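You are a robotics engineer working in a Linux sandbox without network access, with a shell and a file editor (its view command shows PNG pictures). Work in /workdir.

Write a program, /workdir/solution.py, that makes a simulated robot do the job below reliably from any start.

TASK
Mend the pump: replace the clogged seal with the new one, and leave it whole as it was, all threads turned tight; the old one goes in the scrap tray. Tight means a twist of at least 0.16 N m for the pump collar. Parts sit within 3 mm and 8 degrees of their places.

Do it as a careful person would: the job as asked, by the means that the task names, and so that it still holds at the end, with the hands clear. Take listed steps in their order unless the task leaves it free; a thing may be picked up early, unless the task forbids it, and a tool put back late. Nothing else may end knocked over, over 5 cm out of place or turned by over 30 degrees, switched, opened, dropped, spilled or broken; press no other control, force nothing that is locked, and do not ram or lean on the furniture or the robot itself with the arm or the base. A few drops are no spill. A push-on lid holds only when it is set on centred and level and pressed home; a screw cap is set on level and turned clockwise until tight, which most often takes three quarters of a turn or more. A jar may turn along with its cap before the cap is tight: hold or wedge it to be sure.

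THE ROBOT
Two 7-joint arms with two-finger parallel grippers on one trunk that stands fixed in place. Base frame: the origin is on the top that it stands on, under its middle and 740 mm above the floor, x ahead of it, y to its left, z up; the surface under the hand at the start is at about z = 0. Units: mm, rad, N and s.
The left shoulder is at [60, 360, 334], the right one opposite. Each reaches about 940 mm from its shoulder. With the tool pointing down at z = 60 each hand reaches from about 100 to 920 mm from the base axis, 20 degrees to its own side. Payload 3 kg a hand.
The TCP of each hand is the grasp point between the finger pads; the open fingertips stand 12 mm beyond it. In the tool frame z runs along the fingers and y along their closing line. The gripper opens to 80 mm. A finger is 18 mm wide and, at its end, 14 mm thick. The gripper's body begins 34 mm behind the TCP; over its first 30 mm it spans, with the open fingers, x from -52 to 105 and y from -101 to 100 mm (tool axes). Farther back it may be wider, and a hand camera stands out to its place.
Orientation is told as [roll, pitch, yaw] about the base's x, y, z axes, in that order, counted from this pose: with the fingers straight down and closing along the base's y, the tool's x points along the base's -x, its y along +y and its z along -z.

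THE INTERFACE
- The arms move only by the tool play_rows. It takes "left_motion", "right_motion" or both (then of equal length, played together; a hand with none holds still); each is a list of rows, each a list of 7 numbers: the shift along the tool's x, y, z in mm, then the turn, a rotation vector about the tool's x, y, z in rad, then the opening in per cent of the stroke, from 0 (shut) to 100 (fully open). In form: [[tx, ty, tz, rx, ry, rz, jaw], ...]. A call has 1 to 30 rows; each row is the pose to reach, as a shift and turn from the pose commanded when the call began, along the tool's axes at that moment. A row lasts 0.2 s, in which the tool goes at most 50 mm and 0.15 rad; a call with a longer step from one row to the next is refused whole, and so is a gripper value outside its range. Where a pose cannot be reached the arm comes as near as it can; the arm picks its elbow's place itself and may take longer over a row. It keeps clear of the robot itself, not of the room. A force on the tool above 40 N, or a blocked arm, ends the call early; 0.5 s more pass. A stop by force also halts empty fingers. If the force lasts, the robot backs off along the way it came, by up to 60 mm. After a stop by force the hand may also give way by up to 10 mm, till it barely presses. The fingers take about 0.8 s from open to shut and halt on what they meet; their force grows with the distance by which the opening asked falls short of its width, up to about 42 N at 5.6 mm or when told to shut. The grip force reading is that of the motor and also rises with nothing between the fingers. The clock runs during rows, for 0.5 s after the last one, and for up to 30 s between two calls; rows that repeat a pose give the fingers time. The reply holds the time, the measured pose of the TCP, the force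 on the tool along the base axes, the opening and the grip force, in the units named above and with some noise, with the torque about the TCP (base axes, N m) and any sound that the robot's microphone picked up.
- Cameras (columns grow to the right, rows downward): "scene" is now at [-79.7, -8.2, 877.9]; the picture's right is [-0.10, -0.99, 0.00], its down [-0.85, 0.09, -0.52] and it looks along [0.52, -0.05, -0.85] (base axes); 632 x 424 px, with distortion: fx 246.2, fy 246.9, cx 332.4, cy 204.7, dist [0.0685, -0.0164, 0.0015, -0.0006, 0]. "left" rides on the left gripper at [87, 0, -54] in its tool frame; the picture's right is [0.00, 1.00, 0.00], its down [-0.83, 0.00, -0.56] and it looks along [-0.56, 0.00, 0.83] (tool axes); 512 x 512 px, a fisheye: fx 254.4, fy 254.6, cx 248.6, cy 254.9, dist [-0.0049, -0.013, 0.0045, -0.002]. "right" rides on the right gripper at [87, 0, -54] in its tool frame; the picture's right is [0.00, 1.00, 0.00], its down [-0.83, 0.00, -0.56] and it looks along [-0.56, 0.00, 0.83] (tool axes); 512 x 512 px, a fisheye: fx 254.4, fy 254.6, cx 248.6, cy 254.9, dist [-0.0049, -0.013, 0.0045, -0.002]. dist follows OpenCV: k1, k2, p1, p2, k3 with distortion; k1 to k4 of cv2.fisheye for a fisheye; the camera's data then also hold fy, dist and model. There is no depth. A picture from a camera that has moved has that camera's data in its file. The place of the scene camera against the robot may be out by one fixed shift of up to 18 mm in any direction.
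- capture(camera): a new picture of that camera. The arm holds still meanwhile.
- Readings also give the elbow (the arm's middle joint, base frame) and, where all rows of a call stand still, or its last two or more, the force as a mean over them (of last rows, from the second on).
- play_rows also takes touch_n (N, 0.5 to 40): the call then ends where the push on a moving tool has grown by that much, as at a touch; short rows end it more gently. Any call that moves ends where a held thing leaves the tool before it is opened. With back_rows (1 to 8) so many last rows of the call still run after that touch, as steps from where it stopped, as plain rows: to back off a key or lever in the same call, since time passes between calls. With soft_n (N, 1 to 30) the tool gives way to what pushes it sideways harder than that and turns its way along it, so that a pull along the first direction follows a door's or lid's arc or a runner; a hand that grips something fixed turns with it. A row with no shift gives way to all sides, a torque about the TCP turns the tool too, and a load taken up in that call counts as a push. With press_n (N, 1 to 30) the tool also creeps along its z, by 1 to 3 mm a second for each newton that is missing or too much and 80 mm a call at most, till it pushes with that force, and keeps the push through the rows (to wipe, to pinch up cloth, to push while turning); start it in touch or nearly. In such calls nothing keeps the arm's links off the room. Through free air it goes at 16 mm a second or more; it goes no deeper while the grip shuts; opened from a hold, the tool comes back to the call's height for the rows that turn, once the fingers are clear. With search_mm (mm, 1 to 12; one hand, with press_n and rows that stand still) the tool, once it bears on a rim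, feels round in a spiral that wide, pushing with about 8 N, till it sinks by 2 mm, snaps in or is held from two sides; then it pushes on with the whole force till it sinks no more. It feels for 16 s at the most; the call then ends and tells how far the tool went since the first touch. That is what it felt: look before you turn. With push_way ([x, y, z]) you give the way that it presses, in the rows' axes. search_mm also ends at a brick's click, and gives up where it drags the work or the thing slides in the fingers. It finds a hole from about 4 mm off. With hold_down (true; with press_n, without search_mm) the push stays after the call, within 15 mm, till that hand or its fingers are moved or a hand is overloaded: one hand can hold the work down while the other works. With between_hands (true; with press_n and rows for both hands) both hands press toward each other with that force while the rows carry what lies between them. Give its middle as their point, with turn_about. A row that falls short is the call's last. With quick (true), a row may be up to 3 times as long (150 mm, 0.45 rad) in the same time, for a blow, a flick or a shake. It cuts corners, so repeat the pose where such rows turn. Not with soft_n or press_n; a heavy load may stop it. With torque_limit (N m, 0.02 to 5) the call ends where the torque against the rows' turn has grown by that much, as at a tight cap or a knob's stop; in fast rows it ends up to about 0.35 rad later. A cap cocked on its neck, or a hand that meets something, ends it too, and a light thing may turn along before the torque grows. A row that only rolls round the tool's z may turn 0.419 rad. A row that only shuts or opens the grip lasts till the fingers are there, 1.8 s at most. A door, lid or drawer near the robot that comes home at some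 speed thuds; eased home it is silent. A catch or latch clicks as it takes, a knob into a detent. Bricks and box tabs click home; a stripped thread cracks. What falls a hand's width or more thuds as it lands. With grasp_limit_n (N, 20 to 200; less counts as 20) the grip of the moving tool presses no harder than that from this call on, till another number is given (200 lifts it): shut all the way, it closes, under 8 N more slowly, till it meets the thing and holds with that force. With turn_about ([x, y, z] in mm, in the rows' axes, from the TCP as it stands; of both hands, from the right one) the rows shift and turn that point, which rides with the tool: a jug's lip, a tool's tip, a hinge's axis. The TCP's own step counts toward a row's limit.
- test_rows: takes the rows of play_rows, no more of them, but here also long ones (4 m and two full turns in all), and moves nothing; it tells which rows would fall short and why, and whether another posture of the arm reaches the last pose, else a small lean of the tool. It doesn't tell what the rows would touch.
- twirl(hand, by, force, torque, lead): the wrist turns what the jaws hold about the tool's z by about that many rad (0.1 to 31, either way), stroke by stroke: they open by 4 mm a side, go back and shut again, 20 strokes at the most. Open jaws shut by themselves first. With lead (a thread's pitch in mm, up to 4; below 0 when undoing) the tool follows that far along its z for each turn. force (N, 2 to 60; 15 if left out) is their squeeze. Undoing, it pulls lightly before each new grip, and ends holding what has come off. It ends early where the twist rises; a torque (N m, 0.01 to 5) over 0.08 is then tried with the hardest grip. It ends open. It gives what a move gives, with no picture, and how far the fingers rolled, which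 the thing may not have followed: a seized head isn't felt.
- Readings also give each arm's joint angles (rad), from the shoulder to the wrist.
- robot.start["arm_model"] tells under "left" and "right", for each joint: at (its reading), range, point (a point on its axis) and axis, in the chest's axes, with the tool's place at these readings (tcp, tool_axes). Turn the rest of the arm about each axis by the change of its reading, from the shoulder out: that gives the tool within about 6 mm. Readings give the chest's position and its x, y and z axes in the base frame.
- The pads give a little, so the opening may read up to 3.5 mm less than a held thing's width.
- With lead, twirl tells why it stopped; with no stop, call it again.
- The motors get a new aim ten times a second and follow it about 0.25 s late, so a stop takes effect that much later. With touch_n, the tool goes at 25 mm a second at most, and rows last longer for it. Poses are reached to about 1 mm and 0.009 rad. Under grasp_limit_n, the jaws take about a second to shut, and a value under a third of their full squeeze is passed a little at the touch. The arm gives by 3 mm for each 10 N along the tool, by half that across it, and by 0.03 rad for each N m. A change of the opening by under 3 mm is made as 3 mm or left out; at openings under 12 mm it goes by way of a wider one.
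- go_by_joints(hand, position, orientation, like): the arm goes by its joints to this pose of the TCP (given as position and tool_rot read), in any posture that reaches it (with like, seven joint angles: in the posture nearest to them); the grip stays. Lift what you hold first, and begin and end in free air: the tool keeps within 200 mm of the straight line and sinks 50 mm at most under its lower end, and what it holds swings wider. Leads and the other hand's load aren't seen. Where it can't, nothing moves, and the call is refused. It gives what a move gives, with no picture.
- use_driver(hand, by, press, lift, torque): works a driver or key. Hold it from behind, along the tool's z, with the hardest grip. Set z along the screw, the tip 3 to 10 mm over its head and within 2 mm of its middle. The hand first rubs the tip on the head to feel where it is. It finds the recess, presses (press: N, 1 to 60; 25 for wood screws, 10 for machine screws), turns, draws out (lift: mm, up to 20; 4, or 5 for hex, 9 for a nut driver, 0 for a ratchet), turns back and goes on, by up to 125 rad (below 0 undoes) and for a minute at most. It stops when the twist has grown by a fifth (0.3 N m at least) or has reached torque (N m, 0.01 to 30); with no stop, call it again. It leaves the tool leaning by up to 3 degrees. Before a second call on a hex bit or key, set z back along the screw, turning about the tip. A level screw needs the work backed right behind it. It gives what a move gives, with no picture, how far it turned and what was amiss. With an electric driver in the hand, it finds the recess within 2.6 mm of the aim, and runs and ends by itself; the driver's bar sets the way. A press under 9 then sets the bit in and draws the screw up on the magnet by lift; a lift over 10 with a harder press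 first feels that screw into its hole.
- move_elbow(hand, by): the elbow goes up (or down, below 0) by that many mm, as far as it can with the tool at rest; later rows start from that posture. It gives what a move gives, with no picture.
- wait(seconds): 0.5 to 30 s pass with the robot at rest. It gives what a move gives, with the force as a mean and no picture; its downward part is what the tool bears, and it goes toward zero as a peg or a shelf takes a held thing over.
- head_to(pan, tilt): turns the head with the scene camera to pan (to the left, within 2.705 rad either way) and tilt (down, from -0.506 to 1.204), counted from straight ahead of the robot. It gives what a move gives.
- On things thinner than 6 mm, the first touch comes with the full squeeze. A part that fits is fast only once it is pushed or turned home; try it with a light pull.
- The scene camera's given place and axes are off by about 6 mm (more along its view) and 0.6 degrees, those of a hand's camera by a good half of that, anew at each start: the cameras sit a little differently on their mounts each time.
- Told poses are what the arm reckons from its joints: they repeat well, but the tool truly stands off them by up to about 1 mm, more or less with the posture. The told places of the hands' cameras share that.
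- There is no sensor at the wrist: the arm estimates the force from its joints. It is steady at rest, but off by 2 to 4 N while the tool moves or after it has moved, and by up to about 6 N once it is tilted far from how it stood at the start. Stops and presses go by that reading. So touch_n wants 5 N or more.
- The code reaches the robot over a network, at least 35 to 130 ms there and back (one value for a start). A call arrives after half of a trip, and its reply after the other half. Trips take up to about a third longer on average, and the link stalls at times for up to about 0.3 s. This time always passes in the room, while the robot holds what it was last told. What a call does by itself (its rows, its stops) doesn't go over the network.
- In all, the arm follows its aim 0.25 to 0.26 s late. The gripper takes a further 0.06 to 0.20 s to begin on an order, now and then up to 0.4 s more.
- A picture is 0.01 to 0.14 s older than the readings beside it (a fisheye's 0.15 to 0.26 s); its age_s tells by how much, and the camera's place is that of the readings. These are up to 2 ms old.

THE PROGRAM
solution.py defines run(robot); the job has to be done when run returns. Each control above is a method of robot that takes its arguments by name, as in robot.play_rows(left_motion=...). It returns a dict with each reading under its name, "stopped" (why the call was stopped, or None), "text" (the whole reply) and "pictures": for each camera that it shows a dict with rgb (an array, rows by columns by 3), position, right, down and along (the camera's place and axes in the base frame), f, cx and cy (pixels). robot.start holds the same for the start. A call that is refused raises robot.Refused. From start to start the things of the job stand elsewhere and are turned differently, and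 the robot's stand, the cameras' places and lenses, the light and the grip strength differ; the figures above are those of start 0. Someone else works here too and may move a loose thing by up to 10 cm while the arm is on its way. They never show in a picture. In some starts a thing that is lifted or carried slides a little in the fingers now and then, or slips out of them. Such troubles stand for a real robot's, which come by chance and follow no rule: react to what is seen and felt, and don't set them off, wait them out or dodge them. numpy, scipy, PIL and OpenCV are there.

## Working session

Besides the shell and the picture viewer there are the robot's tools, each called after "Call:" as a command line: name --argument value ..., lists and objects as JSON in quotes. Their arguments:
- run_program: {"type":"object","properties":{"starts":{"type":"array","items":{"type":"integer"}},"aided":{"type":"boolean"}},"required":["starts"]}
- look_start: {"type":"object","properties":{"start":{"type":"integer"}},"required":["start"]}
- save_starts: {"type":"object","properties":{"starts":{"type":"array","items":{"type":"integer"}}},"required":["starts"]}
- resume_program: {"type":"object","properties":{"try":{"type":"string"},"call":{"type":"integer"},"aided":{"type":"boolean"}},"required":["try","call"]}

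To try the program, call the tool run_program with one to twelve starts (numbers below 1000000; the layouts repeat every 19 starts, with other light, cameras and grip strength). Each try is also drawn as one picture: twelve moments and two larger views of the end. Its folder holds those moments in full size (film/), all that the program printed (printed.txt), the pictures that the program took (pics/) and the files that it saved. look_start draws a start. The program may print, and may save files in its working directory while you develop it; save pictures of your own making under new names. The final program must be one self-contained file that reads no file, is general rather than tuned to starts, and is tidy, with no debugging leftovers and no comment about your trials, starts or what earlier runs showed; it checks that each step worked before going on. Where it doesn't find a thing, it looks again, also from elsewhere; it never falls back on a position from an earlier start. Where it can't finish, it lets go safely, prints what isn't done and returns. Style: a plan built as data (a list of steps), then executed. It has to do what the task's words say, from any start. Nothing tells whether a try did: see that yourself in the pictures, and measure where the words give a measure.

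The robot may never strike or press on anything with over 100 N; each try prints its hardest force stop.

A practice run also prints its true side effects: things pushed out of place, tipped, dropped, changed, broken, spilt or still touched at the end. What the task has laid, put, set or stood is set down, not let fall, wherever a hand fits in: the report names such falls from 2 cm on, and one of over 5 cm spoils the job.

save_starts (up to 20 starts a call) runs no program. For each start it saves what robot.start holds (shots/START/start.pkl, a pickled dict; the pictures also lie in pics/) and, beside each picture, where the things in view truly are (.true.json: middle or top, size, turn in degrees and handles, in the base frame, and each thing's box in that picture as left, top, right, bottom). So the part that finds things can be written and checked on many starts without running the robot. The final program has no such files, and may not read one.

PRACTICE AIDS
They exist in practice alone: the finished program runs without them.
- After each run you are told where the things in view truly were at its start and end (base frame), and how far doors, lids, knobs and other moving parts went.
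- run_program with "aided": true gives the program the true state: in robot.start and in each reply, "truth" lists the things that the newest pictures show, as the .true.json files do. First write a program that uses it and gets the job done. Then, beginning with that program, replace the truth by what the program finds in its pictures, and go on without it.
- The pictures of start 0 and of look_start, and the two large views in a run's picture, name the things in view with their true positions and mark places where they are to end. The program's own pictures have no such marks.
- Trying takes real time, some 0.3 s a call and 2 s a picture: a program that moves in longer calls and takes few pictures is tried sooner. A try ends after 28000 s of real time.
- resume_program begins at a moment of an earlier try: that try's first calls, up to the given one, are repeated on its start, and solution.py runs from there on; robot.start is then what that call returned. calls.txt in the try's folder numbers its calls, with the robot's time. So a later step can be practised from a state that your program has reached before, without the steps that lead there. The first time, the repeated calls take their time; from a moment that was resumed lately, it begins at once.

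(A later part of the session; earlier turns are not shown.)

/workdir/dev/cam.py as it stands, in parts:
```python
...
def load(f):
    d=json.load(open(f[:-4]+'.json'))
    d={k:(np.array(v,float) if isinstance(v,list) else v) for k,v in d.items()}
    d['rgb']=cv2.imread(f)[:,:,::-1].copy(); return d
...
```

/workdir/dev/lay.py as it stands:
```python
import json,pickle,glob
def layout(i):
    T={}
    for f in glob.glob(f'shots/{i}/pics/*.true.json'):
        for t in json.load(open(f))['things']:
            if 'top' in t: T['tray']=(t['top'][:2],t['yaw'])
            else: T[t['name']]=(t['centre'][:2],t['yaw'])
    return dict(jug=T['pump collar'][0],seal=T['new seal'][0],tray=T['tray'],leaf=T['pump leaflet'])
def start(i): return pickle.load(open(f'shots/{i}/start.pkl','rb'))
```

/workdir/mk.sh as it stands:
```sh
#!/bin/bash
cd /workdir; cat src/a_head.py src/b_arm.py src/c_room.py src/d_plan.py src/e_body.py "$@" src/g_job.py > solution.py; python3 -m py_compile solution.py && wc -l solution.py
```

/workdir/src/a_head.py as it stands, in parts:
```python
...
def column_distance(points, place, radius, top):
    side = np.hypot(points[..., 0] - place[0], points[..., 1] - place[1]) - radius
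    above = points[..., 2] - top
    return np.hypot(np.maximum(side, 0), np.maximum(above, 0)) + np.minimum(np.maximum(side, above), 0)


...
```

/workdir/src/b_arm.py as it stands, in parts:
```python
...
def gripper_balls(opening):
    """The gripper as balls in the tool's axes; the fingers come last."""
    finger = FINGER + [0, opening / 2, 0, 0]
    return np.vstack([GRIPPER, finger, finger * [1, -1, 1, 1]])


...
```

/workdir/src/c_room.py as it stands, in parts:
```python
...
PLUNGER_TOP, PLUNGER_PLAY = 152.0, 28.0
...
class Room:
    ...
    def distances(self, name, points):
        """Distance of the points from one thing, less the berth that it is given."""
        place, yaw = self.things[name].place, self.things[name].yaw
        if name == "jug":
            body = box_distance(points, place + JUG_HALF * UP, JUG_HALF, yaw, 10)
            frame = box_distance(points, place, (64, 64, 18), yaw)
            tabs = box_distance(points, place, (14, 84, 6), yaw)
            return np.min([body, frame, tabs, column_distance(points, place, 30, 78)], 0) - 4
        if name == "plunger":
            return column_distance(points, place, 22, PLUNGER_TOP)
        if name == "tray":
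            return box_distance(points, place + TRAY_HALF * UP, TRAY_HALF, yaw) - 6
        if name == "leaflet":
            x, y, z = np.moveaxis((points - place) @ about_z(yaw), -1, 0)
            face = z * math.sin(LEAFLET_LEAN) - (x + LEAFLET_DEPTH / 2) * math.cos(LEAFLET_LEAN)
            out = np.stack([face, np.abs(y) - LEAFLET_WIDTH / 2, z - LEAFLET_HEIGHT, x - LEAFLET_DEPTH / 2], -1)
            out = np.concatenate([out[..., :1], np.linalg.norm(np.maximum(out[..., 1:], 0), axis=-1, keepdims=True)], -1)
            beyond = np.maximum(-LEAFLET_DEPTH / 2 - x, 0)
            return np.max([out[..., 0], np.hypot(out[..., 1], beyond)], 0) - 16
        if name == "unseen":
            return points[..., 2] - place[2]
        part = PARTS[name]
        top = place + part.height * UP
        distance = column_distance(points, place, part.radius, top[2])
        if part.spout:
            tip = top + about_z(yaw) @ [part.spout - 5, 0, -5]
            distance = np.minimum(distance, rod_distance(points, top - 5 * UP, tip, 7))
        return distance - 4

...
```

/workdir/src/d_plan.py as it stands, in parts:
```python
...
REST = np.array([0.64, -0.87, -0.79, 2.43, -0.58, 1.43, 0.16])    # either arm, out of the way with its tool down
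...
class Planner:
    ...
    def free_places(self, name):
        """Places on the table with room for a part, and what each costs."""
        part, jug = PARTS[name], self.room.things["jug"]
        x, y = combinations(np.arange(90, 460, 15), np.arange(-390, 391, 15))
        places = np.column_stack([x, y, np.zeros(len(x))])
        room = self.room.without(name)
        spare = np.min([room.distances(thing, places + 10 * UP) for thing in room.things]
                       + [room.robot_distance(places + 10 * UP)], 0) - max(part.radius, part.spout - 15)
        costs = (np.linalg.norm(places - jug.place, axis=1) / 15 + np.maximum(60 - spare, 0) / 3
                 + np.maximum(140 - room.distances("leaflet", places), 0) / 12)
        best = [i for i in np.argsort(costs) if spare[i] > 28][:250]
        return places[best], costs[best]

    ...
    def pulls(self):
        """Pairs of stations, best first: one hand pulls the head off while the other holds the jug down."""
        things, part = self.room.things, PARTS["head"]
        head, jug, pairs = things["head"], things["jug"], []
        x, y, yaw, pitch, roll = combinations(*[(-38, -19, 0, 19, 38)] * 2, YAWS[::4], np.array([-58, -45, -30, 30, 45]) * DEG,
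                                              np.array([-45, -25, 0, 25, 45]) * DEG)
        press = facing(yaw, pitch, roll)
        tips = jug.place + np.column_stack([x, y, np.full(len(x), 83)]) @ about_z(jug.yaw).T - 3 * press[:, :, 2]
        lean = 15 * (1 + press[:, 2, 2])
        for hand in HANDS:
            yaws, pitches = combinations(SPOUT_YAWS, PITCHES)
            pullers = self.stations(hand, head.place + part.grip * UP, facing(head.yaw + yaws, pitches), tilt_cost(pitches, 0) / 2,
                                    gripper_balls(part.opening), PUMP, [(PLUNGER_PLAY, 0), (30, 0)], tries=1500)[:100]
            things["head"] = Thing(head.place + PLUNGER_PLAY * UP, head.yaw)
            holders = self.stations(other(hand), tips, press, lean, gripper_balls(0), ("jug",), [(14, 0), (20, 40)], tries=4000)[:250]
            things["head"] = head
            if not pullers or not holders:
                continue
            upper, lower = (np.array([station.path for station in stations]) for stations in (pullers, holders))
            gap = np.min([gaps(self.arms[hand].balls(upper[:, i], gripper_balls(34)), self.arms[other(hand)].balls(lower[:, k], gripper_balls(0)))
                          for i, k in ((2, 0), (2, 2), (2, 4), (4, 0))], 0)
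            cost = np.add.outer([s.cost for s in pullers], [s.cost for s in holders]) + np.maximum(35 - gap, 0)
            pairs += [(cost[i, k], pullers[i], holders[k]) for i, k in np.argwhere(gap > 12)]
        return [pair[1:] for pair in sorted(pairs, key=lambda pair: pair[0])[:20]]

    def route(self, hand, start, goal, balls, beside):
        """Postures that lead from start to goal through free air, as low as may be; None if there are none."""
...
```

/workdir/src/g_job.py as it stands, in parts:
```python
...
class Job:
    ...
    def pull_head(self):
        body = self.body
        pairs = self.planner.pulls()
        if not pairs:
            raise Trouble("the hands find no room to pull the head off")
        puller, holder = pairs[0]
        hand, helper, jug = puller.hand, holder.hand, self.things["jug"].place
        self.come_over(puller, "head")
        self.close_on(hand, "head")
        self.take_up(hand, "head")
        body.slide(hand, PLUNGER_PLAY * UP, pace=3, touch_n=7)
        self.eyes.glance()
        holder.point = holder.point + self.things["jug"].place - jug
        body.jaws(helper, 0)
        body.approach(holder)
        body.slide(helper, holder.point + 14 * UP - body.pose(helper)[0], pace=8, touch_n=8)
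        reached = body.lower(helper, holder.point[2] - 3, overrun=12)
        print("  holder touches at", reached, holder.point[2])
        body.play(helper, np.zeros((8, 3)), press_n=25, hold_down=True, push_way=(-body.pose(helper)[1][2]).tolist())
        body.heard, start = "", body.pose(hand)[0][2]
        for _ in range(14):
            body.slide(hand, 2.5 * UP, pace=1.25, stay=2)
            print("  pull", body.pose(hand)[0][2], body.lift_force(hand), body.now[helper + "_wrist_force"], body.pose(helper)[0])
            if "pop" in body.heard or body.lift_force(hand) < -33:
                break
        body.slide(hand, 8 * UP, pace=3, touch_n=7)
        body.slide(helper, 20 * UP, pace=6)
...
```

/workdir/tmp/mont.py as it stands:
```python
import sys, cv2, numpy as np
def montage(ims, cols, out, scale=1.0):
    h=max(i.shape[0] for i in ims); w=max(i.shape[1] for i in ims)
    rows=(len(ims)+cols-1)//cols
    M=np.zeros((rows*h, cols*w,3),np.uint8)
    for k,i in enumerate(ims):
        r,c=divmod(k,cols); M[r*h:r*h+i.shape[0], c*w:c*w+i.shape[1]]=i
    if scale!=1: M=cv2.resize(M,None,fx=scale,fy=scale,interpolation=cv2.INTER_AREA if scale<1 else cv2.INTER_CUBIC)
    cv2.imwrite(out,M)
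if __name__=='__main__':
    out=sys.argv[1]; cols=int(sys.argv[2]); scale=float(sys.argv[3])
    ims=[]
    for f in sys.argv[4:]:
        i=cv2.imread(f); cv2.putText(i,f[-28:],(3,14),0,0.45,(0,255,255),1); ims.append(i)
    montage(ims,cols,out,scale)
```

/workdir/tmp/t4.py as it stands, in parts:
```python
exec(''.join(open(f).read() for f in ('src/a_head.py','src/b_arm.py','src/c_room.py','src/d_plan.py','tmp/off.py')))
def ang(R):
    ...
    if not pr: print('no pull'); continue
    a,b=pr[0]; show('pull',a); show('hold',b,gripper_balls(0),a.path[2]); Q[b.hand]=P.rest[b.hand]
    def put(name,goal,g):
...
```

```bash
cd /workdir; export OMP_NUM_THREADS=1; cat > tmp/sub.py <<'E'
def sub(f,pairs):
    s=open(f).read()
    for a,b in pairs:
        assert s.count(a)==1,(f,a,s.count(a)); s=s.replace(a,b)
    open(f,'w').write(s)
E
python3 - <<'E'
exec(open('tmp/sub.py').read())
sub('src/c_room.py',[("return column_distance(points, place, 22, PLUNGER_TOP)","return np.minimum(column_distance(points, place, 22, 120), column_distance(points, place, 5, PLUNGER_TOP))")])
sub('src/d_plan.py',[('np.maximum(140 - room.distances("leaflet", places), 0) / 12','np.maximum(110 - room.distances("leaflet", places), 0) / 15')])
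E
python3 tmp/t4.py 0 1 2 3 4 5 6 7 8 > tmp/o1.txt 2>&1 & python3 tmp/t4.py 9 10 11 12 13 14 15 16 17 18 > tmp/o2.txt 2>&1; wait; cat tmp/o1.txt tmp/o2.txt | grep 'layout\|!!!\|no pull\|via\|Error\|seal\|tray' | cut -c1-130;  ./mk.sh src/f1_view.py src/f_aided.py
```

```text
layout 0 [120. 100.   0.]
  old seal       right [120. 100. 121.] [-155.    0.    0.] c14 [ 1.4   0.15  0.04  2.52 -0.01  0.47  1.01] sw 0.0 route 1 19s
   > tray        right [ 150. -220.   24.] [40.  0.  0.] c12 [ 1.34  0.27 -0.06  2.9   2.61  0.03  1.11] sw 0.0 route 1 19s
  new seal       right [139. -52.  20.] [-55.   0.   0.] c18 [ 1.34  0.28  0.04  2.91  0.25 -0.05 -1.05] sw 0.0 route 2 20s
layout 1 [170.  50.   0.]
  old seal       left  [170.  50. 121.] [115. -15.   0.] c27 [ 1.58 -0.08 -0.37  2.77 -0.01  0.7   0.09] sw 0.0 route 1 22s
   > tray        left  [ 200. -270.   24.] [160. -15.   0.] c10 [1.11 0.83 0.23 1.66 0.05 0.82 0.89] sw 0.0 route 1 22s
  new seal       left  [ 207. -168.   20.] [-50. -15.   0.] c23 [ 1.58  0.6  -0.24  2.32  0.08  0.01 -2.69] sw 0.0 route 2 25s
layout 2 [170. 100.   0.]
  old seal       right [170. 100. 121.] [-105.   15.    0.] c24 [ 1.33  0.15 -0.    2.65 -0.06  0.07  0.08] sw 0.0 route 2 21s
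   > tray        right [ 205. -137.   24.] [50. 15.  0.] c8 [ 1.44  0.21 -0.34  2.91  0.42  0.32 -3.34] sw 0.0 route 1 21s
  new seal       right [245. -29.  20.] [-60.   0.   0.] c4 [ 1.06  0.34 -0.    2.73  0.01  0.07 -1.04] sw 0.0 route 1 22s
layout 3 [170. 150.   0.]
  old seal       right [170. 150. 121.] [-130.    0.    0.] c17 [ 1.37  0.28 -0.01  2.33  0.    0.54  0.48] sw 0.0 route 3 26s
   > tray        right [ 166. -143.   24.] [155.   0.   0.] c7 [ 1.18  0.31  0.25  2.8   2.02 -0.08 -0.17] sw 0.0 route 2 26s
  new seal       right [162. -59.  20.] [-60. -15.   0.] c27 [ 1.86  0.31 -0.5   2.81 -0.11  0.26 -0.62] sw 0.0 route 2 29s
layout 4 [ 70. 150.   0.]
  old seal       right [ 70. 150. 121.] [-125.    0.    0.] c17 [ 0.92  0.31  0.6   2.36 -0.34  0.55  0.83] sw 0.0 route 3 18s
   > tray        right [ 100. -170.   24.] [110.   0.   0.] c7 [ 1.57  0.29  0.05  2.83  2.53 -0.02  0.31] sw 0.0 route 3 18s
  new seal       right [119.  24.  20.] [-20.  15.   0.] c35 [ 1.47  0.36  0.01  2.61  1.17  0.27 -2.46] sw 0.0 route 5 19s
layout 5 [170. 150.   0.]
  old seal       right [170. 150. 121.] [ 80. -30.   0.] c35 [ 1.24  0.31  0.12  2.61  0.03 -0.29 -3.22] sw 0.0 route 3 19s
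   > tray        right [ 138. -142.   24.] [-105.  -30.    0.] c7 [ 1.23  0.22  0.01  2.85 -0.07  0.59 -0.01] sw 0.0 route 1 19s
  new seal       right [179. -12.  20.] [-45.   0.   0.] c4 [ 1.17  0.33  0.03  2.77 -0.17  0.05 -0.99] sw 0.0 route 1 20s
layout 6 [120. 200.   0.]
  old seal       right [120. 200. 121.] [-75.   0.   0.] c17 [ 1.45  0.37  0.02  2.17 -0.01  0.6  -0.36] sw 0.0 route 3 19s
   > tray        right [ 150. -120.   24.] [155.   0.   0.] c9 [ 1.1   0.33  0.42  2.81  1.81 -0.13  0.12] sw 0.0 route 3 19s
  new seal       right [140. -11.  20.] [-35.   0.   0.] c21 [ 1.37  0.32 -0.01  2.8   0.08  0.03 -1.25] sw 0.0 route 2 21s
layout 7 [120. 100.   0.]
  hold           right [140.  60.  84.] [140. -58. -45.] c21 [ 1.42  0.31 -0.31  2.72  2.19  1.18 -0.7 ] sw 0.0 route NONE !!!! 15
  old seal       right [120. 100. 121.] [-50.   0.   0.] c15 [ 1.38  0.15  0.06  2.52 -0.02  0.47 -0.81] sw 0.0 route 2 30s
   > tray        right [  85. -124.   24.] [-40.   0.   0.] c6 [ 1.39  0.31 -0.23  2.8  -2.09 -0.08  0.82] sw 0.0 route 2 31s
  new seal       right [179. -22.  20.] [-40. -15.   0.] c32 [ 1.42  0.32 -0.19  2.69 -0.69  0.29 -0.53] sw 0.0 route 2 31s
layout 8 [170.  50.   0.]
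  old seal       left  [170.  50. 121.] [110. -15.   0.] c27 [ 1.43 -0.08 -0.2   2.77 -0.02  0.7   0.02] sw 0.0 route 1 21s
   > tray        left  [ 200. -270.   24.] [160. -15.   0.] c10 [1.11 0.83 0.22 1.66 0.06 0.82 0.88] sw 0.0 route 1 22s
  new seal       left  [236. -75.  20.] [140. -15.   0.] c15 [1.   0.5  0.15 2.3  0.07 0.59 0.38] sw 0.0 route 1 23s
layout 9 [120. 100.   0.]
  old seal       right [120. 100. 121.] [-95.   0.   0.] c15 [ 1.45  0.15 -0.01  2.52  0.    0.47 -0.04] sw 0.0 route 3 18s
   > tray        right [197. -54.  24.] [-95.   0.   0.] c5 [ 1.16  0.28  0.    2.87  0.05 -0.   -0.37] sw 0.0 route 1 18s
  new seal       right [ 5. 99. 20.] [-50. -51.   0.] c59 [ 1.17  0.98  0.74  1.79 -0.82  1.65  0.1 ] sw 0.0 route 4 21s
layout 10 [170. -50.   0.]
  old seal       left  [170. -50. 121.] [-50.   0.   0.] c15 [ 1.3   0.07  0.01  2.65 -0.    0.42 -2.71] sw 0.0 route 2 19s
   > tray        left  [ 233. -218.   24.] [-50.   0.   0.] c7 [ 1.29  0.67 -0.01  1.98  0.01  0.49 -2.74] sw 0.0 route 1 19s
  new seal       left  [  69. -179.   20.] [90.  0.  0.] c12 [ 1.06  0.63  0.43  2.18 -0.61  0.44  0.41] sw 0.0 route 1 21s
layout 11 [120. 100.   0.]
  old seal       right [120. 100. 121.] [-95. -15.   0.] c24 [ 1.48  0.24 -0.03  2.33 -0.    0.83 -0.04] sw 0.0 route 1 18s
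   > tray        right [ 181. -115.   24.] [-115.  -15.    0.] c6 [ 1.18  0.2  -0.06  2.9   0.03  0.3  -0.04] sw 0.0 route 1 18s
  new seal       right [211.   0.  20.] [-15.   0.   0.] c5 [ 1.08  0.35  0.05  2.7  -0.18  0.09 -1.57] sw 0.0 route 1 18s
layout 12 [170.  50.   0.]
  old seal       left  [170.  50. 121.] [110. -15.   0.] c26 [ 1.24 -0.08 -0.01  2.77  0.    0.7   0.01] sw 0.0 route 1 19s
   > tray        left  [ 233. -177.   24.] [105. -15.   0.] c7 [ 1.3   0.67 -0.04  1.92  0.02  0.81 -0.05] sw 0.0 route 1 20s
  new seal       left  [  63. -135.   20.] [130. -15.   0.] c16 [1.34 0.54 0.19 2.23 0.1  0.6  0.54] sw 0.0 route 1 21s
layout 13 [170. 150.   0.]
  old seal       right [170. 150. 121.] [-115.    0.    0.] c16 [ 1.3   0.28  0.06  2.33 -0.03  0.54  0.24] sw 0.0 route 2 20s
   > tray        right [ 163. -146.   24.] [-25.   0.   0.] c6 [ 1.04  0.31 -0.23  2.8  -2.08 -0.08  0.2 ] sw 0.0 route 2 20s
  new seal       right [277. -65.  20.] [-150.    0.    0.] c10 [ 0.88  0.33  0.02  2.77 -0.15  0.04  0.52] sw 0.0 route 2 21s
layout 14 [120. 100.   0.]
  old seal       right [120. 100. 121.] [160.   0.   0.] c14 [ 1.42  0.15  0.02  2.52 -0.01  0.47  1.79] sw 0.0 route 1 19s
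   > tray        right [ 132. -172.   24.] [30.  0.  0.] c7 [ 1.4   0.29  0.07  2.82  2.47 -0.03  1.62] sw 0.0 route 2 20s
  new seal       right [166. -72.  20.] [-175.  -30.    0.] c33 [0.94 0.3  0.15 2.72 0.78 0.57 0.25] sw 0.0 route 1 23s
layout 15 [170. 100.   0.]
  old seal       left  [170. 100. 121.] [100. -15.   0.] c30 [ 2.14 -0.36 -1.08  2.89 -0.57  0.78  0.21] sw 0.0 route 1 19s
   > tray        left  [ 200. -220.   24.] [ -0. -15.   0.] c8 [ 1.3   0.66  0.05  2.   -0.62  0.5  -1.25] sw 0.0 route 1 19s
  new seal       right [246.  -9.  20.] [-95.   0.   0.] c13 [ 0.92  0.36  0.09  2.67 -0.3   0.11 -0.18] sw 0.0 route 2 21s
layout 16 [170. 150.   0.]
  old seal       right [170. 150. 121.] [45.  0.  0.] c15 [ 1.36  0.28  0.    2.33 -0.    0.54 -2.57] sw 0.0 route 1 18s
   > tray        right [ 145. -147.   24.] [-70.   0.   0.] c6 [ 1.32  0.3   0.18  2.81  2.16 -0.07 -2.59] sw 0.0 route 3 18s
   via table
  new seal       right [108. -29.  21.] [-45.  15. -10.] c83 [ 1.52  0.29 -0.04  2.72  1.31  0.33 -2.14] sw 0.0 route 2 25s
  new seal       right [120. -15.  20.] [-0. 15.  0.] c25 [ 1.32  0.31  0.11  2.71  0.95  0.28 -2.64] sw 0.0 route 1 28s
layout 17 [120. 100.   0.]
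  old seal       right [120. 100. 121.] [-175.    0.    0.] c15 [ 1.44  0.15 -0.    2.52  0.    0.47  1.35] sw 0.0 route 2 22s
   > tray        right [ 150. -220.   24.] [25.  0.  0.] c12 [ 1.36  0.27 -0.07  2.9   2.59  0.03  1.4 ] sw 0.0 route 1 22s
  new seal       left  [136. -55.  20.] [100. -30.   0.] c29 [ 1.31  0.52  0.08  2.24 -0.06  0.91  0.04] sw 0.0 route 2 25s
layout 18 [170. 150.   0.]
  old seal       right [170. 150. 121.] [180. -30.   0.] c35 [1.15 0.36 0.09 2.17 0.61 0.89 0.78] sw 0.0 route 1 18s
   > tray        right [ 200. -170.   24.] [-175.  -30.    0.] c10 [ 0.85  0.21 -0.02  2.87  0.69  0.57  0.07] sw 0.0 route 1 18s
  new seal       right [128.   0.  20.] [-35.  15.   0.] c27 [ 0.6   0.45  0.71  2.79  0.42 -0.08 -1.71] sw 0.0 route 2 19s
1290 solution.py
```

```bash
cd /workdir; export OMP_NUM_THREADS=1; python3 - <<'E'
exec(open('tmp/sub.py').read())
sub('src/d_plan.py',[("""        return [pair[1:] for pair in sorted(pairs, key=lambda pair: pair[0])[:20]]
""","""        tried = []
        for _, puller, holder in sorted(pairs, key=lambda pair: pair[0]):
            if len(tried) < 8 and not any(np.abs(holder.path[0] - posture).max() < 0.4 for posture in tried):
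                if self.route(holder.hand, REST, holder.path[-1], gripper_balls(0), puller.path[2]):
                    return puller, holder
                tried.append(holder.path[0])
        return None
"""),
('"""Pairs of stations, best first: one hand pulls the head off while the other holds the jug down."""','"""Two stations, or None: one hand pulls the head off while the other holds the jug down."""'),
])
sub('src/g_job.py',[("""        pairs = self.planner.pulls()
        if not pairs:""","""        pair = self.planner.pulls()
        if pair is None:"""),("puller, holder = pairs[0]","puller, holder = pair"),("press_n=25","press_n=22")])
sub('tmp/t4.py',[("a,b=pr[0]","a,b=pr")])
E
./mk.sh src/f1_view.py src/f_aided.py
```

```text
1296 solution.py
```

Call:
run_program --starts '[1,3,4,5,6,7]' --aided true

```text
start 1: the program ran to its end; ended at 540 s after 316 calls; force stops 0; side effects: none; picture: runs/020_start1/film.png
truly, at the start (base frame, mm): new seal middle [207.0, -168.0, 8.0], turned -105.0 degrees; pump collar middle [170.0, 50.0, 100.0], turned -90.0 degrees; pump head middle [152.0, 50.0, 154.0], turned -90.0 degrees; scrap tray top [200.0, -270.0, 4.0], turned -90.0 degrees; pump leaflet middle [367.0, 84.0, 133.0], turned -87.0 degrees; scrap tray middle [200.0, -270.0, 13.0], turned -90.0 degrees; green paint jug middle [170.0, 50.0, 46.0], turned -90.0 degrees
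truly, at the end (base frame, mm): pump plunger middle [170.0, 50.0, 105.0], turned -91.0 degrees; pump spring middle [170.0, 50.0, 131.0], turned -36.0 degrees; pump collar middle [170.0, 50.0, 100.0], turned -122.0 degrees; pump head middle [152.0, 51.0, 154.0], turned -92.0 degrees; clogged seal middle [201.0, -274.0, 12.0], turned -35.0 degrees; scrap tray top [200.0, -270.0, 4.0], turned -90.0 degrees
2
  put new seal pump left [170.  51. 121.] [ 90. -15.   0.]
   in hand new seal [ 0.6  0.6 -0.1]
  new seal rests at 101.0
set the collar on t=323.7
  pick collar right [ 405. -255.   41.] [-140.    0.    0.]
   MOVED tray Thing(place=array([ 211.82582983, -288.64142092,    0.        ]), yaw=np.float64(-0.11159062697907936)) Thing(place=array([ 200.2406212 , -274.30601946,    0.        ]), yaw=np.float64(1.5463964335176088))
   glance t=325  leaflet 0.09/0.11/8 tray 0.05/0.96/18
set the collar on: the tray is away from where it was
set the collar on t=325.3
  pick collar right [ 405. -255.   41.] [-135.    0.    0.]
   glance t=327  leaflet 0.09/0.11/8 tray 0.96/0.96/0
   glance t=348  leaflet 0.62/0.62/0 tray 0.95/0.95/1
  put collar pump right [170.  51. 121.] [-64.  -0.   0.]
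   in hand collar [-0.2  0.2 -0.2]
  collar rests at 89.2
turn the collar tight t=366.2
   glance t=369  leaflet 0.27/0.28/3 tray 0.14/0.18/13
  turned 4.001185741845708 [168.9  49.5 127. ] [0.14, -0.04, 0.05] [-3.7, -8.6, 6.9] True
  turned 8.004380494843716 [168.8  49.6 124.6] [0.13, 0.13, 0.16] [-3.5, -8.7, 6.9] True
  turned 12.011565184107576 [168.9  49.4 122.5] [0.12, 0.23, 0.1] [-2.5, -8.2, 4.4] True
  turned 16.011750221840856 [168.7  49.2 120.5] [0.16, 0.04, 0.04] [-3.8, -8.9, 5.0] True
   | play_rows stopped in row 21 (right hand): the torque grew by the amount asked; the commanded pose is now the measured one
  turned 18.751937521083835 [170.3  49.  118.7] [0.3, -0.03, -0.13] [0.2, -2.7, 1.3] False
   more -0.17199814615436795 True [0.09, 0.02, 0.45]
   more -0.1839962767439415 True [0.23, 0.13, 0.89]
   more -0.20899999999999955 True [0.23, 0.19, 0.54]
put the spring back t=457.0
  pick spring right [120. 210.  16.] [-45.   0.   0.]
   glance t=459  leaflet 0.29/0.29/2 tray 0.00/0.00/181
   glance t=472  leaflet 0.22/0.22/1 tray 0.00/0.00/181
  put spring pump right [170.  51. 136.] [-51.   0.   0.]
   in hand spring [0.  0.3 0.3]
  spring rests at 120.4
press the head on t=483.3
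  pick head left [ 120. -136.   18.] [ 80. -15.   0.]
   glance t=486  leaflet 0.29/0.29/0 tray 0.14/0.19/12
   glance t=511  leaflet -0.00/0.08/120 tray 0.00/0.00/181
  put head pump left [170.  50. 161.] [157. -15.  -0.]
   in hand head [-0.3 -0.4 -0.8]
  head rests at 148.1
   | play_rows heard: snap
  pressed with 18.1 heard: snap -0.900121608080525
take the hands clear t=532.5
   glance t=534  leaflet 0.07/0.09/5 tray 0.96/0.95/0
   glance t=539  leaflet 0.56/0.56/0 tray 0.95/0.95/0
done

start 3: the program ran to its end; ended at 562 s after 337 calls; force stops 1, the hardest at 40 N; side effects: none; picture: runs/020_start3/film.png
truly, at the start (base frame, mm): new seal middle [162.0, -59.0, 8.0], turned -179.0 degrees; pump spring middle [170.0, 150.0, 131.0], turned -90.0 degrees; pump collar middle [170.0, 150.0, 100.0], turned -90.0 degrees; pump head middle [152.0, 150.0, 154.0], turned -90.0 degrees; scrap tray top [166.0, -143.0, 4.0], turned -180.0 degrees; pump leaflet middle [359.0, 87.0, 133.0], turned -93.0 degrees; green paint jug middle [170.0, 150.0, 46.0], turned -90.0 degrees
truly, at the end (base frame, mm): pump spring middle [171.0, 150.0, 131.0], turned -115.0 degrees; pump collar middle [170.0, 150.0, 100.0], turned -77.0 degrees; pump head middle [153.0, 150.0, 154.0], turned -90.0 degrees; clogged seal middle [165.0, -146.0, 12.0], turned 15.0 degrees; scrap tray top [166.0, -143.0, 4.0], turned -180.0 degrees
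right [164. -61.  20.] [-70.   0.   0.]
   glance t=312  leaflet 0.65/0.65/1 tray 0.13/0.17/6 new seal 0.66/0.67/0
   glance t=332  leaflet 0.55/0.55/1 tray 0.00/0.00/77
  put new seal pump right [171. 150. 121.] [-71.  -0.   0.]
   in hand new seal [ 0.6 -0.6 -0.2]
  new seal rests at 100.9
set the collar on t=348.1
  pick collar right [135.  15.  41.] [35.  0.  0.]
   glance t=350  leaflet -0.01/0.04/108 tray 0.74/0.86/4
   glance t=366  leaflet 0.52/0.52/0 tray 0.00/0.00/91
  put collar pump right [171. 150. 120.] [33.  0.  0.]
   in hand collar [-0.1  0.1  0.1]
  collar rests at 89.0
turn the collar tight t=381.2
   glance t=383  leaflet -0.02/0.06/44 tray 0.73/0.86/4
  turned 4.000180642991463 [170.3 149.9 126.5] [-0.26, -0.08, 0.01] [-3.6, -0.4, 2.8] True
  turned 8.008369290483563 [170.5 150.1 124. ] [-0.03, -0.08, 0.17] [-5.0, -0.4, 0.2] True
  turned 12.010554759558731 [170.1 150.  122.2] [-0.1, -0.37, 0.04] [-5.7, 0.0, -0.1] True
  turned 16.010740872044853 [170.4 150.2 120.2] [-0.02, -0.29, 0.02] [-1.8, -1.4, -0.8] True
   | play_rows stopped in row 22 (right hand): the torque grew by the amount asked; the commanded pose is now the measured one
  turned 18.86593230621212 [170.  149.6 119.1] [-0.14, 0.0, -0.15] [-1.4, 0.3, -0.9] False
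   more -0.189995874734917 True [-0.15, 0.03, 0.11]
   | play_rows stopped in row 5 (right hand): the torque grew by the amount asked; the commanded pose is now the measured one
   more -0.05800000000000019 False [-0.14, -0.25, -0.11]
   | play_rows stopped in row 3 (right hand): the torque grew by the amount asked; the commanded pose is now the measured one
   more -0.005000000000000254 False [0.0, -0.08, -0.05]
put the spring back t=466.4
  pick spring right [ 405. -270.   16.] [170.   0.   0.]
   glance t=468  leaflet 0.01/0.05/49 tray 0.74/0.86/4
   glance t=488  leaflet 0.62/0.62/1 tray 0.82/0.94/4
  put spring pump right [171. 150. 136.] [-130.    0.    0.]
   in hand spring [0.1 0.4 0.2]
  spring rests at 120.3
press the head on t=506.1
  pick head left [345. 390.  18.] [-135.  -30.    0.]
   glance t=508  leaflet -0.00/0.01/107 tray 0.70/0.83/4
   glance t=530  leaflet 0.61/0.61/0 tray 0.81/0.94/4
  put head pump left [171. 150. 161.] [145. -30.  -0.]
   in hand head [ 0.5 -0.3  0. ]
  head rests at 148.9
   | play_rows heard: snap
  pressed with 16.1 heard: snap -0.5
take the hands clear t=555.2
   glance t=556  leaflet 0.25/0.27/3 tray 0.81/0.93/4
   glance t=562  leaflet 0.57/0.57/0 tray 0.81/0.93/4
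done

start 4: the program ran to its end; ended at 12 s after 12 calls; force stops 1, the hardest at 40 N; side effects: none; picture: runs/020_start4/film.png
truly, at the start (base frame, mm): new seal middle [119.0, 24.0, 8.0], turned 4.0 degrees; pump collar middle [70.0, 150.0, 100.0], turned -90.0 degrees; pump head middle [52.0, 150.0, 154.0], turned -90.0 degrees; scrap tray top [100.0, -170.0, 4.0], turned -90.0 degrees; pump leaflet middle [281.0, 241.0, 133.0], turned -92.0 degrees
truly, at the end (base frame, mm): new seal middle [119.0, 24.0, 8.0], turned 4.0 degrees; pump collar middle [70.0, 150.0, 100.0], turned -90.0 degrees; pump head middle [52.0, 150.0, 154.0], turned -90.0 degrees; scrap tray top [100.0, -170.0, 4.0], turned -90.0 degrees; pump leaflet middle [281.0, 241.0, 133.0], turned -92.0 degrees
look over the table t=0.0
   | go_by_joints stopped (right hand): the force on the tool passed its limit at 40 N (the readings are from after the stop); the commanded pose is now the measured one
   posture off by 0.16 [ 0.71  -0.478 -0.36   2.206 -0.293  1.337  0.497] [ 0.68 -0.6  -0.5   2.28 -0.38  1.37  0.39]
look over the table: the right arm was stopped on its way: stopped (right hand): the force on the tool passed its limit at 40 N (the readings are from after the stop); the commanded pose is now the measured one
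    left new seal [119.0, 24.0, 8.0] 4.0 0 [0.0, 16.0]
    left pump collar [70.0, 150.0, 100.0] -90.0 0 [80.0, 120.0]
    left pump head [52.0, 150.0, 154.0] -90.0 0 [143.0, 165.0]
    right new seal [119.0, 24.0, 8.0] 4.0 0 [0.0, 16.0]
    right pump collar [70.0, 150.0, 100.0] -90.0 0 [80.0, 120.0]
    right pump head [52.0, 150.0, 154.0] -90.0 0 [143.0, 165.0]
    scene new seal [119.0, 24.0, 8.0] 4.0 0 [0.0, 16.0]
    scene pump collar [70.0, 150.0, 100.0] -90.0 0 [80.0, 120.0]
    scene pump head [52.0, 150.0, 154.0] -90.0 0 [143.0, 165.0]

start 5: the program ran to its end; ended at 259 s after 144 calls; force stops 0; side effects: mend seal old is still touched; picture: runs/020_start5/film.png
truly, at the start (base frame, mm): pump plunger middle [170.0, 150.0, 105.0], turned -90.0 degrees; new seal middle [179.0, -12.0, 8.0], turned 19.0 degrees; pump spring middle [170.0, 150.0, 131.0], turned -90.0 degrees; pump collar middle [170.0, 150.0, 100.0], turned -90.0 degrees; pump head middle [152.0, 150.0, 154.0], turned -90.0 degrees; scrap tray top [138.0, -142.0, 4.0], turned -21.0 degrees; pump leaflet middle [447.0, 143.0, 133.0], turned -107.0 degrees
truly, at the end (base frame, mm): pump barrel middle [170.0, 149.0, 64.0], turned -90.0 degrees; pump plunger middle [170.0, 149.0, 105.0], turned -90.0 degrees; new seal middle [179.0, -12.0, 8.0], turned 19.0 degrees; pump spring middle [345.0, -134.0, 11.0], turned -99.0 degrees; pump collar middle [242.0, 32.0, 20.0], turned -113.0 degrees; pump head middle [279.0, 268.0, 11.0], turned -19.0 degrees; clogged seal middle [170.0, 149.0, 182.0], turned -90.0 degrees; scrap tray top [138.0, -142.0, 4.0], turned -21.0 degrees; green paint jug middle [170.0, 149.0, 46.0], turned -90.0 degrees; pump leaflet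 middle [447.0, 143.0, 133.0], turned -107.0 degrees; scrap tray middle [138.0, -142.0, 13.0], turned -21.0 degrees
149.3 130.1] [ 0.789  0.302  0.55   2.321 -0.29   0.578 -2.164] [-0.3, 2.5, 0.7]
  pull test 6.200000000000017 -0.6 None
set the collar aside t=217.0
   glance t=218  leaflet 0.24/0.24/1 tray 0.98/0.98/0 new seal 0.43/0.45/1
  put collar table right [240.  31.  41.] [-55.  -0.   0.]
   in hand collar [-0.5  0.4 -0.1]
  set down at -0.2
put the clogged seal in the scrap tray t=231.1
  pick old seal right [170. 149. 121.] [ 84. -30.   0.]
   glance t=234  leaflet 0.48/0.48/2 tray 0.96/0.98/2 new seal 0.00/0.00/33
   glance t=254  leaflet 0.49/0.49/0 tray 0.46/0.49/2 new seal 0.00/0.00/83
  put old seal tray right [ 136. -146.   24.] [-105.  -30.    0.]
put the clogged seal in the scrap tray: the right arm cannot go to [209.   4. 202.]: it found no way there; nothing moved
    left pump barrel [170.0, 149.0, 64.0] -90.0 0 [20.0, 107.0]
    left pump plunger [170.0, 149.0, 105.0] -90.0 0 [58.0, 152.0]
    left new seal [179.0, -12.0, 8.0] 19.0 0 [0.0, 16.0]
    left pump spring [345.0, -134.0, 11.0] -99.0 0 [0.0, 22.0]
    left pump collar [242.0, 32.0, 20.0] -113.0 0 [0.0, 40.0]
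    left pump head [279.0, 268.0, 11.0] -19.0 0 [0.0, 22.0]
    left clogged seal [170.0, 149.0, 182.0] -90.0 0 [174.0, 190.0]
    left scrap tray [138.0, -142.0, 13.0] -21.0 0 [0.0, 25.0]
    left green paint jug [170.0, 149.0, 46.0] -90.0 0 [0.0, 92.0]
    right pump barrel [170.0, 149.0, 64.0] -90.0 0 [20.0, 107.0]
    right pump plunger [170.0, 149.0, 105.0] -90.0 0 [58.0, 152.0]
    right new seal [179.0, -12.0, 8.0] 19.0 0 [0.0, 16.0]
    right pump spring [345.0, -134.0, 11.0] -99.0 0 [0.0, 22.0]
    right pump collar [242.0, 32.0, 20.0] -113.0 0 [0.0, 40.0]
    right pump head [279.0, 268.0, 11.0] -19.0 0 [0.0, 22.0]
    right clogged seal [170.0, 149.0, 182.0] -90.0 0 [174.0, 190.0]
    right scrap tray [138.0, -142.0, 13.0] -21.0 0 [0.0, 25.0]
    right green paint jug [170.0, 149.0, 46.0] -90.0 0 [0.0, 92.0]
    scene pump barrel [170.0, 149.0, 64.0] -90.0 0 [20.0, 107.0]
    scene pump plunger [170.0, 149.0, 105.0] -90.0 0 [58.0, 152.0]
    scene new seal [179.0, -12.0, 8.0] 19.0 0 [0.0, 16.0]
    scene pump spring [345.0, -134.0, 11.0] -99.0 0 [0.0, 22.0]
    scene pump collar [242.0, 32.0, 20.0] -113.0 0 [0.0, 40.0]
    scene pump head [279.0, 268.0, 11.0] -19.0 0 [0.0, 22.0]
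    scene clogged seal [170.0, 149.0, 182.0] -90.0 0 [174.0, 190.0]
    scene scrap tray [138.0, -142.0, 13.0] -21.0 0 [0.0, 25.0]
    scene green paint jug [170.0, 149.0, 46.0] -90.0 0 [0.0, 92.0]

start 6: the program ran to its end; ended at 76 s after 53 calls; force stops 0; side effects: mend head is still touched; picture: runs/020_start6/film.png
truly, at the start (base frame, mm): new seal middle [140.0, -11.0, 8.0], turned 129.0 degrees; pump collar middle [120.0, 200.0, 100.0], turned -90.0 degrees; pump head middle [102.0, 200.0, 154.0], turned -90.0 degrees; scrap tray top [150.0, -120.0, 4.0], turned -90.0 degrees; pump leaflet middle [324.0, 182.0, 133.0], turned -94.0 degrees
truly, at the end (base frame, mm): new seal middle [140.0, -11.0, 8.0], turned 129.0 degrees; pump spring middle [120.0, 200.0, 131.0], turned -90.0 degrees; pump collar middle [120.0, 200.0, 100.0], turned -90.0 degrees; pump head middle [102.0, 200.0, 182.0], turned -90.0 degrees; scrap tray top [150.0, -120.0, 4.0], turned -90.0 degrees; green paint jug middle [120.0, 200.0, 46.0], turned -90.0 degrees; pump leaflet middle [324.0, 182.0, 133.0], turned -94.0 degrees; scrap tray middle [150.0, -120.0, 13.0], turned -90.0 degrees
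look over the table t=0.0
find the pump t=12.1
pull the head off t=31.6
   glance t=42  leaflet 0.07/0.08/4 tray 0.83/0.84/1 new seal 0.85/0.88/2
   glance t=63  leaflet 0.09/0.12/7 tray 0.95/0.95/1 new seal 0.99/0.99/0
pull the head off: the left arm cannot go to [-13. 205. 664.]: it found no way there; nothing moved
    left new seal [140.0, -11.0, 8.0] 129.0 0 [0.0, 16.0]
    left pump spring [120.0, 200.0, 131.0] -90.0 0 [120.0, 142.0]
    left pump collar [120.0, 200.0, 100.0] -90.0 0 [80.0, 120.0]
    left pump head [102.0, 200.0, 182.0] -90.0 0 [171.0, 194.0]
    left scrap tray [150.0, -120.0, 13.0] -90.0 0 [0.0, 25.0]
    left green paint jug [120.0, 200.0, 46.0] -90.0 0 [0.0, 92.0]
    right new seal [140.0, -11.0, 8.0] 129.0 0 [0.0, 16.0]
    right pump spring [120.0, 200.0, 131.0] -90.0 0 [120.0, 142.0]
    right pump collar [120.0, 200.0, 100.0] -90.0 0 [80.0, 120.0]
    right pump head [102.0, 200.0, 182.0] -90.0 0 [171.0, 194.0]
    right scrap tray [150.0, -120.0, 13.0] -90.0 0 [0.0, 25.0]
    right green paint jug [120.0, 200.0, 46.0] -90.0 0 [0.0, 92.0]
    scene new seal [140.0, -11.0, 8.0] 129.0 0 [0.0, 16.0]
    scene pump spring [120.0, 200.0, 131.0] -90.0 0 [120.0, 142.0]
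    scene pump collar [120.0, 200.0, 100.0] -90.0 0 [80.0, 120.0]
    scene pump head [102.0, 200.0, 182.0] -90.0 0 [171.0, 194.0]
    scene scrap tray [150.0, -120.0, 13.0] -90.0 0 [0.0, 25.0]
    scene green paint jug [120.0, 200.0, 46.0] -90.0 0 [0.0, 92.0]

start 7: the program ran to its end; ended at 351 s after 194 calls; force stops 0; side effects: mend seal old is still touched; picture: runs/020_start7/film.png
truly, at the start (base frame, mm): new seal middle [179.0, -22.0, 8.0], turned 64.0 degrees; pump collar middle [120.0, 100.0, 100.0], turned -90.0 degrees; pump head middle [102.0, 100.0, 154.0], turned -90.0 degrees; scrap tray top [85.0, -124.0, 4.0], turned 78.0 degrees; pump leaflet middle [332.0, 55.0, 133.0], turned -93.0 degrees
truly, at the end (base frame, mm): pump barrel middle [121.0, 99.0, 64.0], turned -90.0 degrees; pump plunger middle [121.0, 99.0, 105.0], turned -89.0 degrees; new seal middle [179.0, -22.0, 8.0], turned 64.0 degrees; clogged seal middle [122.0, 98.0, 182.0], turned -89.0 degrees; scrap tray top [85.0, -124.0, 4.0], turned 78.0 degrees; green paint jug middle [121.0, 99.0, 46.0], turned -90.0 degrees; pump leaflet middle [332.0, 55.0, 133.0], turned -93.0 degrees; scrap tray middle [85.0, -124.0, 13.0], turned 78.0 degrees
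 ]
  set down at -0.7
unscrew the collar t=195.7
   glance t=198  leaflet 0.57/0.57/2 tray 0.93/0.93/0 new seal 0.90/0.90/0
  turned 3.9941731056940935 [119.3  99.3 122.9] [ 0.731  0.19   0.675  2.52  -0.253  0.483 -2.025] [-1.3, 5.3, -0.6]
  turned 7.996357300399941 [119.6  99.5 125.1] [ 0.712  0.187  0.696  2.519 -0.251  0.494 -2.039] [-2.1, 4.4, 0.1]
  turned 11.995544880883374 [119.7  99.5 126.8] [ 0.695  0.182  0.714  2.522 -0.25   0.489 -2.033] [-2.5, 3.8, 1.0]
  turned 16.000710611478453 [119.7  99.6 128.7] [ 0.686  0.176  0.723  2.524 -0.237  0.492 -2.047] [-1.6, 3.2, -0.5]
  turned 20.005894402133976 [120.3  99.4 130.6] [ 0.681  0.171  0.728  2.52  -0.232  0.503 -2.049] [-2.6, 2.3, -1.1]
  pull test 7.099999999999994 -1.4 None
set the collar aside t=287.8
   glance t=289  leaflet 0.22/0.23/2 tray 0.03/0.04/27 new seal 0.00/0.00/182
  put collar table right [ 405. -390.   41.] [-68.   0.  -0.]
   in hand collar [ 1.5  0.7 -0.4]
  set down at -0.1
put the clogged seal in the scrap tray t=311.3
  pick old seal right [120.  99. 121.] [27.  0.  0.]
   glance t=315  leaflet 0.56/0.56/2 tray 0.93/0.93/0 new seal 0.90/0.90/0
   glance t=340  leaflet 0.20/0.21/3 tray 0.22/0.23/2 new seal 0.00/0.00/145
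  put old seal tray right [  83. -126.   24.] [70.  0.  0.]
put the clogged seal in the scrap tray: there is no free way for the right arm
    left pump barrel [121.0, 99.0, 64.0] -90.0 0 [20.0, 107.0]
    left pump plunger [121.0, 99.0, 105.0] -89.0 0 [58.0, 152.0]
    left new seal [179.0, -22.0, 8.0] 64.0 0 [0.0, 16.0]
    left clogged seal [122.0, 98.0, 182.0] -89.0 0 [173.0, 190.0]
    left scrap tray [85.0, -124.0, 13.0] 78.0 0 [0.0, 25.0]
    left green paint jug [121.0, 99.0, 46.0] -90.0 0 [0.0, 92.0]
    right pump barrel [121.0, 99.0, 64.0] -90.0 0 [20.0, 107.0]
    right pump plunger [121.0, 99.0, 105.0] -89.0 0 [58.0, 152.0]
    right new seal [179.0, -22.0, 8.0] 64.0 0 [0.0, 16.0]
    right clogged seal [122.0, 98.0, 182.0] -89.0 0 [173.0, 190.0]
    right scrap tray [85.0, -124.0, 13.0] 78.0 0 [0.0, 25.0]
    right green paint jug [121.0, 99.0, 46.0] -90.0 0 [0.0, 92.0]
    scene pump barrel [121.0, 99.0, 64.0] -90.0 0 [20.0, 107.0]
    scene pump plunger [121.0, 99.0, 105.0] -89.0 0 [58.0, 152.0]
    scene new seal [179.0, -22.0, 8.0] 64.0 0 [0.0, 16.0]
    scene clogged seal [122.0, 98.0, 182.0] -89.0 0 [173.0, 190.0]
    scene scrap tray [85.0, -124.0, 13.0] 78.0 0 [0.0, 25.0]
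    scene green paint jug [121.0, 99.0, 46.0] -90.0 0 [0.0, 92.0]
```

```bash
cd /workdir; python3 tmp/mont.py tmp/m1.png 3 1.0 runs/020_start4/pics/*.png; cat runs/020_start4/calls.txt; python3 - <<'E'
import json,sys
sys.path[:0]=['dev']
import lay,numpy as np
L=json.load(open('runs/020_start4/looks.json'))
for h in('left','right'): print(h,L[0]['now'][h+'_position'],L[0]['now'][h+'_tool_rot'],L[0]['now'][h+'_wrist_force'],L[0]['now'][h+'_elbow'] )
for i in range(39):
    s=lay.start(i); print(i,np.round(s['left_position']),np.round(s['right_position']),s['left_tool_rot'],s['right_tool_rot'])
E
```

```text
1 1.0 s play_rows
2 2.0 s play_rows
3 3.7 s go_by_joints
4 5.3 s go_by_joints
5 6.6 s go_by_joints
6 7.8 s go_by_joints
7 8.9 s wait
8 9.1 s capture
9 10.2 s wait
10 10.3 s capture
11 11.4 s wait
12 11.5 s capture
left [411.3, 500.5, 391.5] [-0.003, -0.004, 0.009] [-2.0, 0.5, -0.3] [-70.0, 514.9, 591.1]
right [484.5, -266.1, 460.6] [-0.087, -0.105, -0.047] [0.1, 5.8, 0.6] [20.2, -432.1, 650.1]
0 [400. 275. 271.] [480. -68. 354.] [0.0, 0.0, 0.0] [0.0, 0.0, 0.0]
1 [511.  49. 287.] [ 436. -295.  279.] [0.0, 0.0, 0.0] [0.0, 0.002, -0.002]
2 [486. 301. 375.] [ 546. -144.  290.] [0.0, 0.0, 0.0] [0.0, 0.0, 0.0]
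3 [426. 345. 338.] [485.  16. 306.] [0.0, 0.0, 0.0] [0.0, 0.002, -0.002]
4 [426. 520. 342.] [408.  50. 332.] [0.0, 0.0, -0.002] [0.0, 0.0, 0.0]
5 [421. 419. 367.] [483.  43. 346.] [0.0, 0.0, 0.0] [0.002, 0.0, 0.0]
6 [468. 511. 328.] [ 452. -360.  327.] [0.0, 0.0, 0.0] [0.001, 0.002, 0.0]
7 [469. 406. 353.] [479. -74. 271.] [0.0, 0.0, 0.0] [0.0, 0.0, 0.002]
8 [527. 190. 302.] [ 436. -212.  351.] [0.002, 0.0, -0.001] [0.0, 0.002, 0.0]
9 [413. 564. 376.] [477.  90. 324.] [0.0, 0.0, 0.0] [0.0, 0.0, -0.002]
10 [485. -25. 340.] [ 371. -577.  327.] [0.0, 0.0, 0.0] [0.002, 0.0, -0.002]
11 [487. 490. 329.] [477. -89. 352.] [0.0, -0.002, 0.0] [0.002, -0.002, 0.0]
12 [456. 165. 360.] [ 492. -282.  313.] [0.0, 0.0, 0.0] [0.0, -0.001, 0.0]
13 [481. 470. 360.] [483. -41. 365.] [0.002, 0.0, 0.001] [0.0, 0.002, 0.0]
14 [411. 258. 354.] [ 465. -136.  266.] [0.0, 0.0, 0.0] [0.0, 0.002, 0.004]
15 [509. 310. 282.] [ 547. -118.  301.] [0.0, 0.0, 0.0] [0.0, 0.002, 0.002]
16 [474. 476. 369.] [484.  31. 268.] [0.0, 0.0, 0.0] [0.0, 0.0, 0.0]
17 [448. 336. 312.] [480. -70. 340.] [0.0, 0.002, -0.002] [0.002, -0.002, 0.0]
18 [460. 489. 326.] [485.   4. 288.] [0.0, 0.0, 0.0] [0.0, 0.002, -0.003]
19 [486. 277. 360.] [ 465. -140.  288.] [0.0, 0.0, 0.0] [0.002, 0.0, -0.002]
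20 [541. 144. 290.] [ 464. -277.  301.] [0.0, -0.002, 0.0] [0.002, 0.0, 0.0]
21 [545. 385. 267.] [507. -95. 332.] [0.0, 0.0, 0.0] [0.0, -0.002, -0.002]
22 [485. 494. 352.] [485.   6. 300.] [0.0, 0.0, 0.0] [0.0, 0.0, 0.0]
23 [385. 408. 291.] [408.  48. 292.] [0.0, -0.002, 0.002] [0.0, 0.0, 0.0]
24 [436. 494. 376.] [541. -29. 357.] [0.0, 0.0, 0.0] [0.0, 0.0, 0.0]
25 [352. 537. 292.] [ 452. -360.  292.] [0.0, 0.0, 0.0] [-0.001, -0.004, 0.002]
26 [398. 409. 374.] [484. -37. 358.] [0.0, 0.002, 0.002] [0.0, 0.0, 0.002]
27 [544. 132. 326.] [ 481. -329.  325.] [0.0, 0.0, 0.0] [0.0, 0.0, 0.004]
28 [481. 499. 356.] [480.  68. 273.] [0.0, 0.002, 0.002] [0.0, 0.0, 0.0]
29 [518. -62. 376.] [ 413. -534.  284.] [0.0, 0.002, -0.002] [0.0, 0.0, 0.002]
30 [394. 282. 294.] [481. -63. 314.] [0.0, 0.0, 0.0] [0.0, 0.0, 0.0]
31 [470. 121. 365.] [ 484. -281.  297.] [0.0, 0.0, 0.0] [0.0, 0.0, 0.0]
32 [365. 390. 287.] [553. -91. 267.] [0.0, 0.0, -0.002] [0.0, 0.0, 0.0]
33 [503. 295. 374.] [ 473. -110.  267.] [0.0, 0.0, 0.0] [0.0, 0.0, -0.002]
34 [506. 353. 311.] [ 538. -154.  294.] [0.0, 0.0, 0.0] [0.0, 0.002, -0.002]
35 [414. 487. 376.] [523.  -6. 319.] [0.0, 0.002, 0.002] [0.0, 0.0, 0.0]
36 [475. 296. 326.] [476. -95. 356.] [0.0, 0.0, 0.0] [0.0, 0.0, 0.0]
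37 [456. 408. 298.] [525.  12. 329.] [0.0, 0.0, -0.002] [0.0, 0.0, 0.0]
38 [456. 299. 281.] [480. -68. 335.] [0.0, 0.0, -0.002] [0.0, 0.0, 0.0]
```

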